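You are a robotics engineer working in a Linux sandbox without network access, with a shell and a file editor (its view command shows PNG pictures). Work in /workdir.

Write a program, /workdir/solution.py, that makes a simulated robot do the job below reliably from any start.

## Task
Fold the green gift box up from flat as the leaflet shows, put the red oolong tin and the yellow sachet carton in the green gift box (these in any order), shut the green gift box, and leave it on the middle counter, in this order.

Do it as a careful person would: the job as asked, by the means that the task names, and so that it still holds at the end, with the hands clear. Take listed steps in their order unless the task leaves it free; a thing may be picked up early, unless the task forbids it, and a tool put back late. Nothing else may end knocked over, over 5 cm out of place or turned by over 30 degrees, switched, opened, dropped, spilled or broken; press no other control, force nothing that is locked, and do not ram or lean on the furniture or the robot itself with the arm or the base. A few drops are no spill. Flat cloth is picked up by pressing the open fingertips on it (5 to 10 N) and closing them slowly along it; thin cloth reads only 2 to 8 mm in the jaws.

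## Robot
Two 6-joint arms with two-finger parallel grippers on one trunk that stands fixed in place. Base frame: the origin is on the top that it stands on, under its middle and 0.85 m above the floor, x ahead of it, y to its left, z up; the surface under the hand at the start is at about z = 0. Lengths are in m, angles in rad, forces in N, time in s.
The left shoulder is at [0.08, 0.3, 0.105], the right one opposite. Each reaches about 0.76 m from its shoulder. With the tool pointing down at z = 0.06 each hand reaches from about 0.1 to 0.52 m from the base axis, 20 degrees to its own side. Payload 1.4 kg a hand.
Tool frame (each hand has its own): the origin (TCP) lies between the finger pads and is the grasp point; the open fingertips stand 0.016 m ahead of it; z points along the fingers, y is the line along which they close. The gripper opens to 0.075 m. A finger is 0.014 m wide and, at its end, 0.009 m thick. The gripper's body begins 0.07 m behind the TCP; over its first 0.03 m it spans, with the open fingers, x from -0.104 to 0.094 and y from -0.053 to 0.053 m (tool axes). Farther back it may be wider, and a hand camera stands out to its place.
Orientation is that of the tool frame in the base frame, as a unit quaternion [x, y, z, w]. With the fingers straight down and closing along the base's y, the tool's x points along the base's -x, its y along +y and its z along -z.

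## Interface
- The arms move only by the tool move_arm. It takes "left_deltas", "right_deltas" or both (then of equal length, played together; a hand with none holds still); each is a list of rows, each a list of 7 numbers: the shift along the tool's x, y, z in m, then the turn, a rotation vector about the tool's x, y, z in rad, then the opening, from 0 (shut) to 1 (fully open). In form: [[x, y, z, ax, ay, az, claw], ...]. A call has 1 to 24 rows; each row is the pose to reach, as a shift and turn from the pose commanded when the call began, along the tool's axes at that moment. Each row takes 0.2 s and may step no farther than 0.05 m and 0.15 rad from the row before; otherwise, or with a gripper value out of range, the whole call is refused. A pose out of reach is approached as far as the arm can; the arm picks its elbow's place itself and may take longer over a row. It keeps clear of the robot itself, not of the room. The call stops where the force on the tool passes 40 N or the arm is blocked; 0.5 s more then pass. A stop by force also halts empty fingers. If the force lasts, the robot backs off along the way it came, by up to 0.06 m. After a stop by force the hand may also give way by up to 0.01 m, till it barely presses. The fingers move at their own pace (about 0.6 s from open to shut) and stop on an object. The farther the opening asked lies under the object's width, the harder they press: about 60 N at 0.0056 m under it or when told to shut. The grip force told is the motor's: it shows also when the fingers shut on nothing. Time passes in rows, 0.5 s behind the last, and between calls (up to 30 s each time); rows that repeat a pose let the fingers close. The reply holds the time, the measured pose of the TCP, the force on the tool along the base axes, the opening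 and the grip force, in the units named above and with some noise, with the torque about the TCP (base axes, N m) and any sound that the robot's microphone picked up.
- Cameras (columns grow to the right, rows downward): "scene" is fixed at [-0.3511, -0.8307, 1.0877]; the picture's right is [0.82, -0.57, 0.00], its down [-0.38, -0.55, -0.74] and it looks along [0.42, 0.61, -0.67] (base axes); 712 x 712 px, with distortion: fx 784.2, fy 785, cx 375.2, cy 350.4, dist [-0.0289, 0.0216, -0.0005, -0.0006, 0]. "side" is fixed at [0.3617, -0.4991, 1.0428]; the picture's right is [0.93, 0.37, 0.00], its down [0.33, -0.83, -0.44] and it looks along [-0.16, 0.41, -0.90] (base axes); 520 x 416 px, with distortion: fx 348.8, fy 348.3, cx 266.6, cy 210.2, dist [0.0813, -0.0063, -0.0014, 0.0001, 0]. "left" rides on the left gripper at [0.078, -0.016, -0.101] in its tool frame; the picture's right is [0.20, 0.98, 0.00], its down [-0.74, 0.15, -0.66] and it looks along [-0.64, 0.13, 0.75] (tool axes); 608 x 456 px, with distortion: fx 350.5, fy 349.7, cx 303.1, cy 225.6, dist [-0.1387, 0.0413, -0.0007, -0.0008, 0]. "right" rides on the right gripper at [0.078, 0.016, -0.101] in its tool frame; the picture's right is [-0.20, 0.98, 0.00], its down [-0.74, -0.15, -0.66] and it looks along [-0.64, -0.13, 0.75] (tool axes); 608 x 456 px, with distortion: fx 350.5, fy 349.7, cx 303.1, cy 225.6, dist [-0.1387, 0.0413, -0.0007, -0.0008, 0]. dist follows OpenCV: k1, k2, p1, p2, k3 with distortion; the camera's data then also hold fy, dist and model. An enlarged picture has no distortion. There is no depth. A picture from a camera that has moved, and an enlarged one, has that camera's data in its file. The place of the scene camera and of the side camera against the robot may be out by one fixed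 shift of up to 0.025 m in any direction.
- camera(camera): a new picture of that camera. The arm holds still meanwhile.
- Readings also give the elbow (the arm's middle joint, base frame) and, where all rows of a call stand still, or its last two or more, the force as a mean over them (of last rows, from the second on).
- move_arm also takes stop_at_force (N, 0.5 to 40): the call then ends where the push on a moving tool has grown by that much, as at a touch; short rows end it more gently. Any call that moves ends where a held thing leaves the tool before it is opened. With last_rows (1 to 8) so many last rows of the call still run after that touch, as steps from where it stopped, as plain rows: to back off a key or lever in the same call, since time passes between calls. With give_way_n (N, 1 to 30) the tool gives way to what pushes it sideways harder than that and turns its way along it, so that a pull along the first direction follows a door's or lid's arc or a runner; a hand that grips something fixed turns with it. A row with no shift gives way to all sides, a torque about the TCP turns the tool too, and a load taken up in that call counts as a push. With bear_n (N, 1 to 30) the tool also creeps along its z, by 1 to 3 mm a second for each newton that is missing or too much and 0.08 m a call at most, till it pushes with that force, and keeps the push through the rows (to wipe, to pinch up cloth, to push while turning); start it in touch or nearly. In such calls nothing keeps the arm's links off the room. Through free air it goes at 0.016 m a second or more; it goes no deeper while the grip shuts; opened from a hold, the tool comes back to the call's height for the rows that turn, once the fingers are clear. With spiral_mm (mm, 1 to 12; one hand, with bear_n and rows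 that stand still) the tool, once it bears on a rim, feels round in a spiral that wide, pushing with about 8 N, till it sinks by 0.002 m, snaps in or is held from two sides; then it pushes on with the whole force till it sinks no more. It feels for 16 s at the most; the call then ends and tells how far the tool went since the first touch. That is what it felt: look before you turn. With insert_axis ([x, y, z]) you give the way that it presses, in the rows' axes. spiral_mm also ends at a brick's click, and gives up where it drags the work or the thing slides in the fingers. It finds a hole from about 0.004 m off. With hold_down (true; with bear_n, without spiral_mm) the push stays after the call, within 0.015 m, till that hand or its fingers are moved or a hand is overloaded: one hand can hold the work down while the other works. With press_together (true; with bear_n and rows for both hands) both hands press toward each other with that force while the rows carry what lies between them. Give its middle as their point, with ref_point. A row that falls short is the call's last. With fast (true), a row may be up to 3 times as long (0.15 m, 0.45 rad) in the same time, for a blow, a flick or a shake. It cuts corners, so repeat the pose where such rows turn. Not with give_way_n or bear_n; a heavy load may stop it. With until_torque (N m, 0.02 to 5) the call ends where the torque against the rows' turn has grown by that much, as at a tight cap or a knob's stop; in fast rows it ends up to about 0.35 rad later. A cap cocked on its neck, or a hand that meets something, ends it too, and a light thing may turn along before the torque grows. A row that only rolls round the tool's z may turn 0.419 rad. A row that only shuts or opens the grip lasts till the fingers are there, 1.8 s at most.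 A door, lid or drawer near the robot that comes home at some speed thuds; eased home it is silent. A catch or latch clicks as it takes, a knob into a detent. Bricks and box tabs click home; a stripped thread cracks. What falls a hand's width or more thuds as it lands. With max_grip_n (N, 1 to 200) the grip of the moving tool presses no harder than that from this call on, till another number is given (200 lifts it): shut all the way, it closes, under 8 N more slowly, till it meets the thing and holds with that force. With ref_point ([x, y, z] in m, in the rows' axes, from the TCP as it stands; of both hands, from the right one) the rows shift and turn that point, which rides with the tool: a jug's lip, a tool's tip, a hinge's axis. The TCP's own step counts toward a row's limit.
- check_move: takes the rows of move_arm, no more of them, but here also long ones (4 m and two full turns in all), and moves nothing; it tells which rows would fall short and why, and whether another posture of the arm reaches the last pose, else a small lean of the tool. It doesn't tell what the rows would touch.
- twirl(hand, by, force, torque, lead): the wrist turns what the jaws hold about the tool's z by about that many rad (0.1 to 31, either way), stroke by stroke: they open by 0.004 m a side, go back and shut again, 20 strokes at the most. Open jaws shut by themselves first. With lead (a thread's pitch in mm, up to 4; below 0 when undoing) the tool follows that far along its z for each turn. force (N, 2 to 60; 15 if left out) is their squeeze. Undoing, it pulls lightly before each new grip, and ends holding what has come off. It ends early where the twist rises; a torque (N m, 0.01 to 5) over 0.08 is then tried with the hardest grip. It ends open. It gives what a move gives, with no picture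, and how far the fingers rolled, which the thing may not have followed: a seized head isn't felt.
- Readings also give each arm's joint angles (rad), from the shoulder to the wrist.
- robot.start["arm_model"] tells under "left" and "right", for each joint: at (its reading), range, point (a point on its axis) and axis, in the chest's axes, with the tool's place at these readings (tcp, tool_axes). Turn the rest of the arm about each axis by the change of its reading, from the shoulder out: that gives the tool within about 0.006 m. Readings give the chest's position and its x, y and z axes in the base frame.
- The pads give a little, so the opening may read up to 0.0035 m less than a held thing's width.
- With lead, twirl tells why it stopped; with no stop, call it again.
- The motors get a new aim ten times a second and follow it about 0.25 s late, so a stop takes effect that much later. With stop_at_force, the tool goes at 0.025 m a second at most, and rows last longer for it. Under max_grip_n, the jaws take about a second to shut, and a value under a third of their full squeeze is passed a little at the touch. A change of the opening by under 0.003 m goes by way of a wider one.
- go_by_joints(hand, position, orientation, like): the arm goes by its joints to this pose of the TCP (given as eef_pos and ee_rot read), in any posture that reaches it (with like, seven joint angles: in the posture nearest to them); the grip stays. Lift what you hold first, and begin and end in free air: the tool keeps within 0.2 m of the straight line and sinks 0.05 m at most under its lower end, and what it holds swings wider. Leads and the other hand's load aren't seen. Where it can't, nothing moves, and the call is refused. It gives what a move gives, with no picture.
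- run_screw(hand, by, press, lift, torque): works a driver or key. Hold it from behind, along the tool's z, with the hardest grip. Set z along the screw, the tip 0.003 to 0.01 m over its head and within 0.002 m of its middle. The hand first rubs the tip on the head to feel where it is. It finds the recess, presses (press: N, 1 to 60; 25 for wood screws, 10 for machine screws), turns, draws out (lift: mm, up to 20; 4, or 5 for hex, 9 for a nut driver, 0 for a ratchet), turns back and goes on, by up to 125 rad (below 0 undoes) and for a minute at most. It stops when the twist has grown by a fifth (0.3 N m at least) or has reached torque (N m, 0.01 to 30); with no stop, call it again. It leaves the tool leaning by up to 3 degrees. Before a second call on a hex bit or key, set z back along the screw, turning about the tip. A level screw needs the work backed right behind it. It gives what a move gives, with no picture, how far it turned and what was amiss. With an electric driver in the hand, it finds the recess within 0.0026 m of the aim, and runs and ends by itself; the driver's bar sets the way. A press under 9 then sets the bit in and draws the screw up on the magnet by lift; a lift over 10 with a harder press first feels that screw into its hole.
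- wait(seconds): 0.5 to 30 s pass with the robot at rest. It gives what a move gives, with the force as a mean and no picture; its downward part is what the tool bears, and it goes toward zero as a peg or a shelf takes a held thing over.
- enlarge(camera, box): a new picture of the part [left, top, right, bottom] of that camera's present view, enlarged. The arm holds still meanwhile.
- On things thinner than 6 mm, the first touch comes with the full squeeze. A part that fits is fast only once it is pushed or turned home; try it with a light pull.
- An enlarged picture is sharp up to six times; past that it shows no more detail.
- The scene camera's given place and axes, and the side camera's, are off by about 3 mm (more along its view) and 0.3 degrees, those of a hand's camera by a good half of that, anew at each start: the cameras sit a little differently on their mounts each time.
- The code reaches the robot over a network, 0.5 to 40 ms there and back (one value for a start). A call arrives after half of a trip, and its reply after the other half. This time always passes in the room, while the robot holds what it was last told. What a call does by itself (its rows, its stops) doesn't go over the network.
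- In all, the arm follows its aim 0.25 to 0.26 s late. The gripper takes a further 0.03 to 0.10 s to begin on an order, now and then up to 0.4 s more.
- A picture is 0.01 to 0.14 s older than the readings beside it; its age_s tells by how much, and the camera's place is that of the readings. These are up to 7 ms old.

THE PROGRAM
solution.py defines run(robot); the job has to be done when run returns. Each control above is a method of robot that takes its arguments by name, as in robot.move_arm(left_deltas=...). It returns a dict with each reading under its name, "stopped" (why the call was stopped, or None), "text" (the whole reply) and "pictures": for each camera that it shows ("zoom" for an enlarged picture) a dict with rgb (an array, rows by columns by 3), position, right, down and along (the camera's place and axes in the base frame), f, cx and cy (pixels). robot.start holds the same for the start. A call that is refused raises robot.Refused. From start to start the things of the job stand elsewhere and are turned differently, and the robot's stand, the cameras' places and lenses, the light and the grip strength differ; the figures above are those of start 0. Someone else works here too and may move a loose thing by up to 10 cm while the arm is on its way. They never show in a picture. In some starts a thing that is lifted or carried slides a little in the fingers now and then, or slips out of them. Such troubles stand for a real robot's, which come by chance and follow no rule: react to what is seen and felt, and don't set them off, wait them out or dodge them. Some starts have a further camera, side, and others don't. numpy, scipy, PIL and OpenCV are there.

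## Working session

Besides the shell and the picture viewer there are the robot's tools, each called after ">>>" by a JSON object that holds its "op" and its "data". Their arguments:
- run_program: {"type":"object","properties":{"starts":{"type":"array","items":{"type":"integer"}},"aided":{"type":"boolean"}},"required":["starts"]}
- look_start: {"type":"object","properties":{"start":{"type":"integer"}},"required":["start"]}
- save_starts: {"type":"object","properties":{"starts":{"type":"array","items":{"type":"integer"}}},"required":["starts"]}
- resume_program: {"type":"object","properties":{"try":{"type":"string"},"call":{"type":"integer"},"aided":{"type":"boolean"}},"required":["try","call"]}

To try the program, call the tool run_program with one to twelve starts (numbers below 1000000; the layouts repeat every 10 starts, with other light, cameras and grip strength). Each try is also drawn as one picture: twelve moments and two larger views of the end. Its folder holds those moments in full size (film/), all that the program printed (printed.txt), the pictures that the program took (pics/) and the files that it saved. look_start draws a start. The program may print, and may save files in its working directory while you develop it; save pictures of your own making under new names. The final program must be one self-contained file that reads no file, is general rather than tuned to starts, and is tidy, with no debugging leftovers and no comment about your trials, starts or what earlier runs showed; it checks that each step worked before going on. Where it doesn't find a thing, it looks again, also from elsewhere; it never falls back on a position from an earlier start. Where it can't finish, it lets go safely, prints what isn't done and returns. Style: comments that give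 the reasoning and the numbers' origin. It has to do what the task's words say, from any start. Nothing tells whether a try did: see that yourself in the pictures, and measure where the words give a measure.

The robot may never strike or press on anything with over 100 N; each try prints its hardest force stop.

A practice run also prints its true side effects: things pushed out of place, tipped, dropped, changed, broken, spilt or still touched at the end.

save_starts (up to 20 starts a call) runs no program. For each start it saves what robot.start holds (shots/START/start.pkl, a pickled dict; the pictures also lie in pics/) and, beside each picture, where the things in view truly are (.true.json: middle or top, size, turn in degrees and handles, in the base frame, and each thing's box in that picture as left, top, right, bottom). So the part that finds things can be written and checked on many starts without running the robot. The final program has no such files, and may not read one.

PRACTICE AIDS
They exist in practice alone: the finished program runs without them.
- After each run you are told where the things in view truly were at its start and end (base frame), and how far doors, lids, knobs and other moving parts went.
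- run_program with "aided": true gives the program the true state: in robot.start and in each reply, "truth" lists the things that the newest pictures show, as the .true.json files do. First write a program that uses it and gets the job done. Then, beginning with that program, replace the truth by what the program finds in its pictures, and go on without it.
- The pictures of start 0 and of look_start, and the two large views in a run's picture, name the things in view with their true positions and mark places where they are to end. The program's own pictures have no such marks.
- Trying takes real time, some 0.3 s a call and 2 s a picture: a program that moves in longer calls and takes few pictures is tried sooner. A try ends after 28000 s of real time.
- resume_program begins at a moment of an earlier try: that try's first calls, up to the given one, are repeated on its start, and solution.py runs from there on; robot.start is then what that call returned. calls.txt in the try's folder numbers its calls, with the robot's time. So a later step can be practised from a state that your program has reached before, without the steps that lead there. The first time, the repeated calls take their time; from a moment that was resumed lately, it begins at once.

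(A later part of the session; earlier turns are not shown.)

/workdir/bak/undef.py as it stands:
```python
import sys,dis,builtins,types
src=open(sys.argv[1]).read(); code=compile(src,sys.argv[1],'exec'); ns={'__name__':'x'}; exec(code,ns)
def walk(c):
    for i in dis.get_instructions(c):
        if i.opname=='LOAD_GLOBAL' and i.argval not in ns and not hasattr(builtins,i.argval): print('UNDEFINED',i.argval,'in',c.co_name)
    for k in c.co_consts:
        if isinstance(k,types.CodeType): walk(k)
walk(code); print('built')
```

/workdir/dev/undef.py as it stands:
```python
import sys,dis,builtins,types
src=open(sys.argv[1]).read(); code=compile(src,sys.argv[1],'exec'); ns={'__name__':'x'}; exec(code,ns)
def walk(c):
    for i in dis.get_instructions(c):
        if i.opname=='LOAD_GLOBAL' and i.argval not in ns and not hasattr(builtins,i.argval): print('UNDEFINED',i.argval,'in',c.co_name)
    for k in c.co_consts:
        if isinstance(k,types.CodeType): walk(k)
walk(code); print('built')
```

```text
truly, at the end (base frame, m): green gift box middle [0.251, -0.021, 0.002], turned -109.0 degrees; red oolong tin middle [0.258, -0.028, 0.029], turned -108.0 degrees; green gift box inside top [0.255, -0.022, 0.003], turned -109.0 degrees; yellow sachet carton middle [0.258, -0.021, 0.012], turned 70.0 degrees; middle counter top [0.23, 0.02, 0.0], turned -90.0 degrees; green gift box right back ear middle [0.252, -0.106, 0.03], turned to 89.5 degrees (shut 90.0, open 0.0); green gift box right wall top middle [0.225, -0.097, 0.063], turned to 90.6 degrees (shut 90.0, open 0.0); green gift box right outer wall middle [0.224, -0.1, 0.032], turned to 89.5 degrees (shut 90.0, open 0.0); green gift box right inner wall middle [0.226, -0.093, 0.033], turned to 88.7 degrees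 (shut 90.0, open 0.0); green gift box left wall top middle [0.277, 0.055, 0.063], turned to 83.5 degrees (shut 90.0, open 0.0); green gift box left front ear middle [0.249, 0.064, 0.031], turned to 89.4 degrees (shut 90.0, open 0.0); green gift box right lid wing middle [0.229, -0.088, 0.038], turned to 95.4 degrees (shut 90.0, open 0.0); green gift box left outer wall middle [0.278, 0.058, 0.032], turned to 89.6 degrees (shut 90.0, open 0.0); green gift box left inner wall middle [0.276, 0.051, 0.034], turned to 95.8 degrees (shut 90.0, open 0.0); green gift box left back ear middle [0.304, 0.045, 0.03], turned to 89.5 degrees (shut 90.0, open 0.0); green gift box left lid wing middle [0.274, 0.043, 0.038], turned to 99.6 degrees (shut 90.0, open 0.0)
truly, parts that move: green gift box left lid wing turns from 90 (shut) to 0 (open) degrees: 0 at the start, -0.8 to 169.7 on the way, 99.6 at the end; green gift box left back ear turns from 90 (shut) to 0 (open) degrees: 0 at the start, -32.9 to 144.5 on the way, 89.5 at the end; green gift box right lid wing turns from 90 (shut) to 0 (open) degrees: 0 at the start, -1.4 to 165 on the way, 95.4 at the end; green gift box left inner wall turns from 90 (shut) to 0 (open) degrees: -0 at the start, -7.2 to 109.6 on the way, 95.8 at the end; green gift box left wall top turns from 90 (shut) to 0 (open) degrees: -0 at the start, -0.1 to 99.2 on the way, 83.5 at the end; green gift box tuck flap turns from 90 (shut) to 0 (open) degrees: -0 at the start, -0 to 115.7 on the way, 88.2 at the end; green gift box right back ear turns from 90 (shut) to 0 (open) degrees: 0 at the start, -32.9 to 137.5 on the way, 89.5 at the end; green gift box lid turns from 90 (shut) to 0 (open) degrees: -0 at the start, -2.4 to 91.4 on the way,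 91.4 at the end
('set_aside', 'carton'): the carton is not in the jaws
28 steps; last fold_w-1@608 shut_lid@639 None@669 missing 0 cpu 139 MB 234

start 126: the program ran to its end; ended at 1145 s after 706 calls; force stops 0; side effects: none; picture: runs/087_start126/film.png
truly, at the start (base frame, m): green gift box middle [0.122, 0.132, 0.002], turned -77.0 degrees; red oolong tin middle [0.328, 0.458, 0.009], turned 105.0 degrees; green gift box inside top [0.126, 0.133, 0.003], turned -77.0 degrees; yellow sachet carton middle [0.387, -0.088, 0.009], turned 106.0 degrees; middle counter top [0.23, 0.12, 0.0], turned -90.0 degrees; green gift box left inner wall middle [0.082, 0.309, 0.002], turned to -0.0 degrees (shut 90.0, open 0.0); green gift box left lid wing middle [0.259, 0.26, 0.002], turned to 0.0 degrees (shut 90.0, open 0.0); green gift box left wall top middle [0.089, 0.277, 0.002], turned to -0.0 degrees (shut 90.0, open 0.0); green gift box left back ear middle [0.178, 0.25, 0.002], turned to 0.0 degrees (shut 90.0, open 0.0); green gift box left outer wall middle [0.097, 0.244, 0.002], turned to -0.0 degrees (shut 90.0, open 0.0); white cutlery holder middle [0.444, -0.588, 0.317], turned -88.0 degrees; green gift box right inner wall middle [0.162, -0.044, 0.002], turned to -0.0 degrees (shut 90.0, open 0.0); green gift box left front ear middle [0.021, 0.215, 0.002], turned to -0.0 degrees (shut 90.0, open 0.0); folded tissue middle [0.117, -0.522, 0.001]; green gift box lid middle [0.28, 0.168, 0.002], turned to -0.0 degrees (shut 90.0, open 0.0); green gift box tuck flap middle [0.355, 0.185, 0.002], turned to -0.0 degrees (shut 90.0, open 0.0)
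truly, at the end (base frame, m): green gift box middle [0.247, -0.021, 0.002], turned -109.0 degrees; red oolong tin middle [0.252, -0.027, 0.029], turned 72.0 degrees; green gift box inside top [0.251, -0.022, 0.003], turned -109.0 degrees; yellow sachet carton middle [0.257, -0.019, 0.012], turned -108.0 degrees; middle counter top [0.23, 0.12, 0.0], turned -90.0 degrees; gift box leaflet middle [0.497, 0.217, 0.133], turned -92.0 degrees; green gift box right back ear middle [0.248, -0.106, 0.03], turned to 89.5 degrees (shut 90.0, open 0.0); green gift box right wall top middle [0.221, -0.097, 0.063], turned to 90.4 degrees (shut 90.0, open 0.0); green gift box right outer wall middle [0.22, -0.1, 0.032], turned to 89.5 degrees (shut 90.0, open 0.0); green gift box right inner wall middle [0.222, -0.093, 0.033], turned to 88.9 degrees (shut 90.0, open 0.0); green gift box right lid wing middle [0.226, -0.086, 0.038], turned to 99.9 degrees (shut 90.0, open 0.0); green gift box left wall top middle [0.273, 0.055, 0.063], turned to 86.2 degrees (shut 90.0, open 0.0); green gift box left front ear middle [0.245, 0.065, 0.031], turned to 89.4 degrees (shut 90.0, open 0.0); green gift box left outer wall middle [0.274, 0.058, 0.032], turned to 89.6 degrees (shut 90.0, open 0.0); green gift box left inner wall middle [0.272, 0.052, 0.033], turned to 93.1 degrees (shut 90.0, open 0.0); green gift box left back ear middle [0.3, 0.046, 0.03], turned to 89.5 degrees (shut 90.0, open 0.0)
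truly, parts that move: green gift box left inner wall turns from 90 (shut) to 0 (open) degrees: -0 at the start, -6.9 to 110.5 on the way, 93.1 at the end; green gift box left lid wing turns from 90 (shut) to 0 (open) degrees: 0 at the start, -0.7 to 168 on the way, 98 at the end; green gift box left wall top turns from 90 (shut) to 0 (open) degrees: -0 at the start, -0 to 98.6 on the way, 86.2 at the end; green gift box left back ear turns from 90 (shut) to 0 (open) degrees: 0 at the start, -29.2 to 141.7 on the way, 89.5 at the end; green gift box left outer wall turns from 90 (shut) to 0 (open) degrees: -0 at the start, -0 to 89.9 on the way, 89.6 at the end; green gift box right inner wall turns from 90 (shut) to 0 (open) degrees: -0 at the start, -10 to 109.6 on the way, 88.9 at the end; green gift box left front ear turns from 90 (shut) to 0 (open) degrees: -0 at the start, -11.6 to 136.2 on the way, 89.4 at the end; green gift box lid turns from 90 (shut) to 0 (open) degrees: -0 at the start, -1.7 to 91.4 on the way, 91.4 at the end
('raise_lid',): the box is not as it was
('raise_lid',): the box is not as it was
('raise_lid',): the box is not as it was
31 steps; last fold_w-1@637 shut_lid@666 None@705 missing 0 cpu 148 MB 236

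start 127: the program ran to its end; ended at 1012 s after 625 calls; force stops 0; side effects: none; picture: runs/087_start127/film.png
truly, at the start (base frame, m): green gift box middle [0.096, 0.127, 0.002], turned -88.0 degrees; red oolong tin middle [0.297, 0.433, 0.009], turned -178.0 degrees; green gift box inside top [0.1, 0.127, 0.003], turned -88.0 degrees; yellow sachet carton middle [0.194, -0.14, 0.009], turned -164.0 degrees; middle counter top [0.23, 0.12, 0.0], turned -90.0 degrees; green gift box left inner wall middle [0.089, 0.308, 0.002], turned to -0.0 degrees (shut 90.0, open 0.0); green gift box left wall top middle [0.09, 0.275, 0.002], turned to -0.0 degrees (shut 90.0, open 0.0); green gift box left back ear middle [0.172, 0.233, 0.002], turned to 0.0 degrees (shut 90.0, open 0.0); green gift box left lid wing middle [0.255, 0.228, 0.002], turned to 0.0 degrees (shut 90.0, open 0.0); green gift box left outer wall middle [0.091, 0.241, 0.002], turned to -0.0 degrees (shut 90.0, open 0.0); white cutlery holder middle [0.444, -0.588, 0.317], turned -88.0 degrees; green gift box left front ear middle [0.011, 0.226, 0.002], turned to -0.0 degrees (shut 90.0, open 0.0); green gift box right lid wing middle [0.263, 0.04, 0.002], turned to 0.0 degrees (shut 90.0, open 0.0); green gift box right inner wall middle [0.104, -0.054, 0.002], turned to -0.0 degrees (shut 90.0, open 0.0); green gift box right back ear middle [0.181, 0.028, 0.002], turned to 0.0 degrees (shut 90.0, open 0.0); green gift box back wall middle [0.178, 0.131, 0.002], turned to -0.0 degrees (shut 90.0, open 0.0)
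truly, at the end (base frame, m): green gift box middle [0.255, -0.021, 0.002], turned -107.0 degrees; red oolong tin middle [0.263, -0.025, 0.029], turned 73.0 degrees; green gift box inside top [0.259, -0.022, 0.003], turned -107.0 degrees; yellow sachet carton middle [0.266, -0.022, 0.012], turned -108.0 degrees; middle counter top [0.23, 0.12, 0.0], turned -90.0 degrees; gift box leaflet middle [0.496, 0.193, 0.133], turned -89.0 degrees; green gift box right back ear middle [0.258, -0.105, 0.03], turned to 89.5 degrees (shut 90.0, open 0.0); green gift box right wall top middle [0.231, -0.097, 0.063], turned to 89.1 degrees (shut 90.0, open 0.0); green gift box right outer wall middle [0.23, -0.1, 0.032], turned to 89.5 degrees (shut 90.0, open 0.0); green gift box left wall top middle [0.279, 0.056, 0.063], turned to 83.7 degrees (shut 90.0, open 0.0); green gift box left front ear middle [0.251, 0.065, 0.031], turned to 89.4 degrees (shut 90.0, open 0.0); green gift box right inner wall middle [0.232, -0.093, 0.033], turned to 90.2 degrees (shut 90.0, open 0.0); green gift box left outer wall middle [0.28, 0.059, 0.032], turned to 89.6 degrees (shut 90.0, open 0.0); green gift box right lid wing middle [0.235, -0.087, 0.038], turned to 96.3 degrees (shut 90.0, open 0.0); green gift box left inner wall middle [0.278, 0.052, 0.034], turned to 95.6 degrees (shut 90.0, open 0.0); green gift box left back ear middle [0.306, 0.047, 0.03], turned to 89.5 degrees (shut 90.0, open 0.0)
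truly, parts that move: green gift box left inner wall turns from 90 (shut) to 0 (open) degrees: -0 at the start, -7.3 to 109.8 on the way, 95.6 at the end; green gift box left wall top turns from 90 (shut) to 0 (open) degrees: -0 at the start, -0 to 98.7 on the way, 83.7 at the end; green gift box left back ear turns from 90 (shut) to 0 (open) degrees: 0 at the start, -27.8 to 138.7 on the way, 89.5 at the end; green gift box left lid wing turns from 90 (shut) to 0 (open) degrees: 0 at the start, -0.7 to 170.1 on the way, 99.3 at the end; green gift box left outer wall turns from 90 (shut) to 0 (open) degrees: -0 at the start, -0 to 90.3 on the way, 89.6 at the end; green gift box left front ear turns from 90 (shut) to 0 (open) degrees: -0 at the start, -11.6 to 134.9 on the way, 89.4 at the end; green gift box right lid wing turns from 90 (shut) to 0 (open) degrees: 0 at the start, 0 to 166.4 on the way, 96.3 at the end; green gift box right inner wall turns from 90 (shut) to 0 (open) degrees: -0 at the start, -8.2 to 109 on the way, 90.2 at the end
25 steps; last fold_w-1@559 shut_lid@588 None@624 missing 0 cpu 142 MB 230

start 128: the program ran to its end; ended at 1132 s after 693 calls; force stops 1, the hardest at 41 N; side effects: none; picture: runs/087_start128/film.png
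truly, at the start (base frame, m): green gift box middle [0.064, 0.15, 0.002], turned -80.0 degrees; red oolong tin middle [0.26, 0.398, 0.009], turned 19.0 degrees; green gift box inside top [0.068, 0.15, 0.003], turned -80.0 degrees; yellow sachet carton middle [0.242, -0.176, 0.009], turned 88.0 degrees; middle counter top [0.18, 0.07, 0.0], turned -90.0 degrees; green gift box left lid wing middle [0.208, 0.27, 0.002], turned to 0.0 degrees (shut 90.0, open 0.0); green gift box tuck flap middle [0.3, 0.19, 0.002], turned to -0.0 degrees (shut 90.0, open 0.0); green gift box lid middle [0.224, 0.177, 0.002], turned to -0.0 degrees (shut 90.0, open 0.0); green gift box left back ear middle [0.126, 0.264, 0.002], turned to 0.0 degrees (shut 90.0, open 0.0); gift box leaflet middle [0.451, 0.119, 0.133], turned -91.0 degrees; green gift box back wall middle [0.145, 0.163, 0.002], turned to -0.0 degrees (shut 90.0, open 0.0); green gift box right lid wing middle [0.24, 0.084, 0.002], turned to 0.0 degrees (shut 90.0, open 0.0); green gift box left outer wall middle [0.045, 0.262, 0.002], turned to -0.0 degrees (shut 90.0, open 0.0); green gift box left wall top middle [0.039, 0.295, 0.002], turned to -0.0 degrees (shut 90.0, open 0.0); green gift box left inner wall middle [0.034, 0.328, 0.002], turned to -0.0 degrees (shut 90.0, open 0.0); green gift box right back ear middle [0.161, 0.062, 0.002], turned to 0.0 degrees (shut 90.0, open 0.0)
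truly, at the end (base frame, m): green gift box middle [0.227, -0.022, 0.002], turned -109.0 degrees; red oolong tin middle [0.235, -0.028, 0.029], turned -109.0 degrees; green gift box inside top [0.231, -0.023, 0.003], turned -109.0 degrees; yellow sachet carton middle [0.239, -0.017, 0.012], turned 72.0 degrees; middle counter top [0.18, 0.07, 0.0], turned -90.0 degrees; green gift box right back ear middle [0.228, -0.107, 0.03], turned to 89.5 degrees (shut 90.0, open 0.0); green gift box left wall top middle [0.253, 0.054, 0.063], turned to 89.7 degrees (shut 90.0, open 0.0); green gift box right wall top middle [0.201, -0.098, 0.063], turned to 89.9 degrees (shut 90.0, open 0.0); green gift box left front ear middle [0.225, 0.064, 0.031], turned to 89.4 degrees (shut 90.0, open 0.0); green gift box left outer wall middle [0.254, 0.057, 0.032], turned to 89.5 degrees (shut 90.0, open 0.0); green gift box right outer wall middle [0.2, -0.101, 0.032], turned to 89.5 degrees (shut 90.0, open 0.0); green gift box left inner wall middle [0.252, 0.05, 0.033], turned to 89.6 degrees (shut 90.0, open 0.0); green gift box right inner wall middle [0.202, -0.094, 0.033], turned to 89.4 degrees (shut 90.0, open 0.0); green gift box right lid wing middle [0.206, -0.089, 0.038], turned to 94.5 degrees (shut 90.0, open 0.0); green gift box left lid wing middle [0.251, 0.043, 0.038], turned to 96.2 degrees (shut 90.0, open 0.0); green gift box back wall middle [0.275, -0.039, 0.032], turned to 91.3 degrees (shut 90.0, open 0.0)
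truly, parts that move: green gift box left lid wing turns from 90 (shut) to 0 (open) degrees: 0 at the start, -1.3 to 170.6 on the way, 96.2 at the end; green gift box tuck flap turns from 90 (shut) to 0 (open) degrees: -0 at the start, -0.3 to 120.3 on the way, 88.2 at the end; green gift box lid turns from 90 (shut) to 0 (open) degrees: -0 at the start, -1.7 to 91.4 on the way, 91.4 at the end; green gift box left back ear turns from 90 (shut) to 0 (open) degrees: 0 at the start, -40.9 to 146.9 on the way, 89.5 at the end; green gift box back wall turns from 90 (shut) to 0 (open) degrees: -0 at the start, -0.1 to 151.7 on the way, 91.3 at the end; green gift box right lid wing turns from 90 (shut) to 0 (open) degrees: 0 at the start, -0.4 to 163.7 on the way, 94.5 at the end; green gift box left outer wall turns from 90 (shut) to 0 (open) degrees: -0 at the start, -0.3 to 90 on the way, 89.5 at the end; green gift box left wall top turns from 90 (shut) to 0 (open) degrees: -0 at the start, -0 to 98.5 on the way, 89.7 at the end
('set_aside', 'carton'): the carton is not in the jaws
('pack', 'tin'): stopped in row 5 (left hand): the held thing left the tool; the commanded pose is now the measured one
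30 steps; last fold_w-1@633 shut_lid@662 None@692 missing 0 cpu 154 MB 228

start 129: the program ran to its end; ended at 1042 s after 651 calls; force stops 0; side effects: none; picture: runs/087_start129/film.png
truly, at the start (base frame, m): green gift box middle [0.133, 0.069, 0.002], turned -102.0 degrees; red oolong tin middle [0.289, 0.321, 0.009], turned 114.0 degrees; green gift box inside top [0.137, 0.068, 0.003], turned -102.0 degrees; yellow sachet carton middle [0.372, -0.156, 0.009], turned 23.0 degrees; middle counter top [0.23, 0.02, 0.0], turned -90.0 degrees; gift box leaflet middle [0.504, 0.117, 0.133], turned -90.0 degrees; green gift box left lid wing middle [0.311, 0.128, 0.002], turned to 0.0 degrees (shut 90.0, open 0.0); green gift box left back ear middle [0.233, 0.153, 0.002], turned to 0.0 degrees (shut 90.0, open 0.0); green gift box left inner wall middle [0.17, 0.246, 0.002], turned to -0.0 degrees (shut 90.0, open 0.0); green gift box left wall top middle [0.163, 0.213, 0.002], turned to -0.0 degrees (shut 90.0, open 0.0); green gift box left outer wall middle [0.156, 0.18, 0.002], turned to -0.0 degrees (shut 90.0, open 0.0); green gift box right lid wing middle [0.273, -0.057, 0.002], turned to 0.0 degrees (shut 90.0, open 0.0); green gift box tuck flap middle [0.367, 0.02, 0.002], turned to -0.0 degrees (shut 90.0, open 0.0); green gift box lid middle [0.292, 0.035, 0.002], turned to -0.0 degrees (shut 90.0, open 0.0); green gift box back wall middle [0.213, 0.052, 0.002], turned to -0.0 degrees (shut 90.0, open 0.0); green gift box right back ear middle [0.191, -0.048, 0.002], turned to 0.0 degrees (shut 90.0, open 0.0)
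truly, at the end (base frame, m): green gift box middle [0.25, -0.024, 0.002], turned -109.0 degrees; red oolong tin middle [0.256, -0.026, 0.029], turned 71.0 degrees; green gift box inside top [0.254, -0.025, 0.003], turned -109.0 degrees; yellow sachet carton middle [0.26, -0.02, 0.012], turned 70.0 degrees; middle counter top [0.23, 0.02, 0.0], turned -90.0 degrees; green gift box right back ear middle [0.251, -0.109, 0.03], turned to 89.5 degrees (shut 90.0, open 0.0); green gift box right wall top middle [0.224, -0.1, 0.063], turned to 88.4 degrees (shut 90.0, open 0.0); green gift box left wall top middle [0.276, 0.052, 0.063], turned to 83.5 degrees (shut 90.0, open 0.0); green gift box right outer wall middle [0.223, -0.103, 0.032], turned to 89.5 degrees (shut 90.0, open 0.0); green gift box left front ear middle [0.248, 0.062, 0.031], turned to 89.4 degrees (shut 90.0, open 0.0); green gift box left outer wall middle [0.277, 0.055, 0.032], turned to 89.6 degrees (shut 90.0, open 0.0); green gift box right inner wall middle [0.225, -0.096, 0.033], turned to 90.9 degrees (shut 90.0, open 0.0); gift box leaflet middle [0.504, 0.117, 0.133], turned -90.0 degrees; green gift box right lid wing middle [0.229, -0.089, 0.038], turned to 98.2 degrees (shut 90.0, open 0.0); green gift box left inner wall middle [0.275, 0.049, 0.034], turned to 95.8 degrees (shut 90.0, open 0.0); green gift box left lid wing middle [0.274, 0.042, 0.038], turned to 94.4 degrees (shut 90.0, open 0.0)
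truly, parts that move: green gift box left lid wing turns from 90 (shut) to 0 (open) degrees: 0 at the start, -0.4 to 168.4 on the way, 94.4 at the end; green gift box left back ear turns from 90 (shut) to 0 (open) degrees: 0 at the start, -28 to 148.1 on the way, 89.4 at the end; green gift box left inner wall turns from 90 (shut) to 0 (open) degrees: -0 at the start, -7.2 to 111.5 on the way, 95.8 at the end; green gift box left wall top turns from 90 (shut) to 0 (open) degrees: -0 at the start, -0 to 99.3 on the way, 83.5 at the end; green gift box left outer wall turns from 90 (shut) to 0 (open) degrees: -0 at the start, -0.3 to 90 on the way, 89.6 at the end; green gift box right lid wing turns from 90 (shut) to 0 (open) degrees: 0 at the start, -1.5 to 167.2 on the way, 98.2 at the end; green gift box tuck flap turns from 90 (shut) to 0 (open) degrees: -0 at the start, -0 to 113.3 on the way, 88.2 at the end; green gift box lid turns from 90 (shut) to 0 (open) degrees: -0 at the start, -1.9 to 91.4 on the way, 91.4 at the end
26 steps; last fold_w-1@583 shut_lid@612 None@650 missing 0 cpu 136 MB 231
```

```bash
cd /workdir; ls; ls dev; ls runs 2>/dev/null | tail -15; cat dev/mk.sh; cat dev/lg.sh; wc -l src/*
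```

```text
__pycache__
bak
dev
pics
runs
shots
solution.py
src
start0
all.py
b.sh
bench.py
body1.py
body2.pkl
body2.py
box.py
cal.pkl
cal.py
cal2.py
cal3.py
cal4.py
cal5.py
caldata.pkl
clr.py
des.py
dry.py
dryrun.py
e12.py
e13.py
e14.py
e15.py
e16.py
e17.py
e18.py
e19.py
e20.py
e21.py
e22.py
e23.py
e24.py
e25.py
e26.py
e27.py
e28.py
e29.py
e30.py
e31.py
e32.py
e33.py
e34.py
e35.py
e36.py
e37.py
e38.py
e39.py
e40.py
e41.py
e42.py
e43.py
e44.py
e45.py
errs.py
fit0.py
hist.py
kin.py
last.sh
lg.sh
lib0.py
lib1.py
lib2.py
lib3.py
mk.sh
mont.py
off.py
old
prim.py
q.py
see.py
self2.pkl
sub.py
t.py
t2.py
t3.py
undef.py
viz.py
wrap.py
086_start115
086_start116
086_start117
086_start118
086_start119
087_start120
087_start121
087_start122
087_start123
087_start124
087_start125
087_start126
087_start127
087_start128
087_start129
#!/bin/bash
# mk.sh [dev|final]  -> solution.py
cd /workdir; mkdir -p bak/src; cp src/*.py bak/src/
python3 - "$@" <<'P'
import glob,sys
s='\n\n'.join(open(f).read().rstrip()+'\n' for f in sorted(glob.glob('src/*.py')))
if sys.argv[1:2]!=['final']:
    s+='\n\n'+open('dev/wrap.py').read()+'\n'+'\n'.join(sys.argv[2:])+'\n'
open('solution.py','w').write(s)
P
python3 dev/undef.py solution.py
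#!/bin/bash
# lg.sh RUN_START from to [width]
awk -v a=$2 -v b=$3 '$1>=a && $1<=b' /workdir/runs/$1*/log.txt | grep -v "wait<checkpoint" | sed -E 's/(\| )?head pan, tilt: \[[^]]*\]//; s/ +/ /g; s/\[ /[/g; s/ cpu[0-9.]+$//; s/ move / /; s/stops so far: [0-9]+, the hardest at [0-9]+ N( \|)?//; s/; the commanded pose is now the measured one//; s/\(the readings are from after the stop\)//; s/take_route<//; s/ n0 / /; s/UPDATE/U/; s/travel<way_is_free<face/face/' | cut -c1-${4:-200}
   297 src/a_geometry.py
   139 src/b_arm.py
   484 src/c_vision.py
   346 src/d_motion.py
   276 src/e_bench.py
   720 src/f_job.py
  2262 total
```

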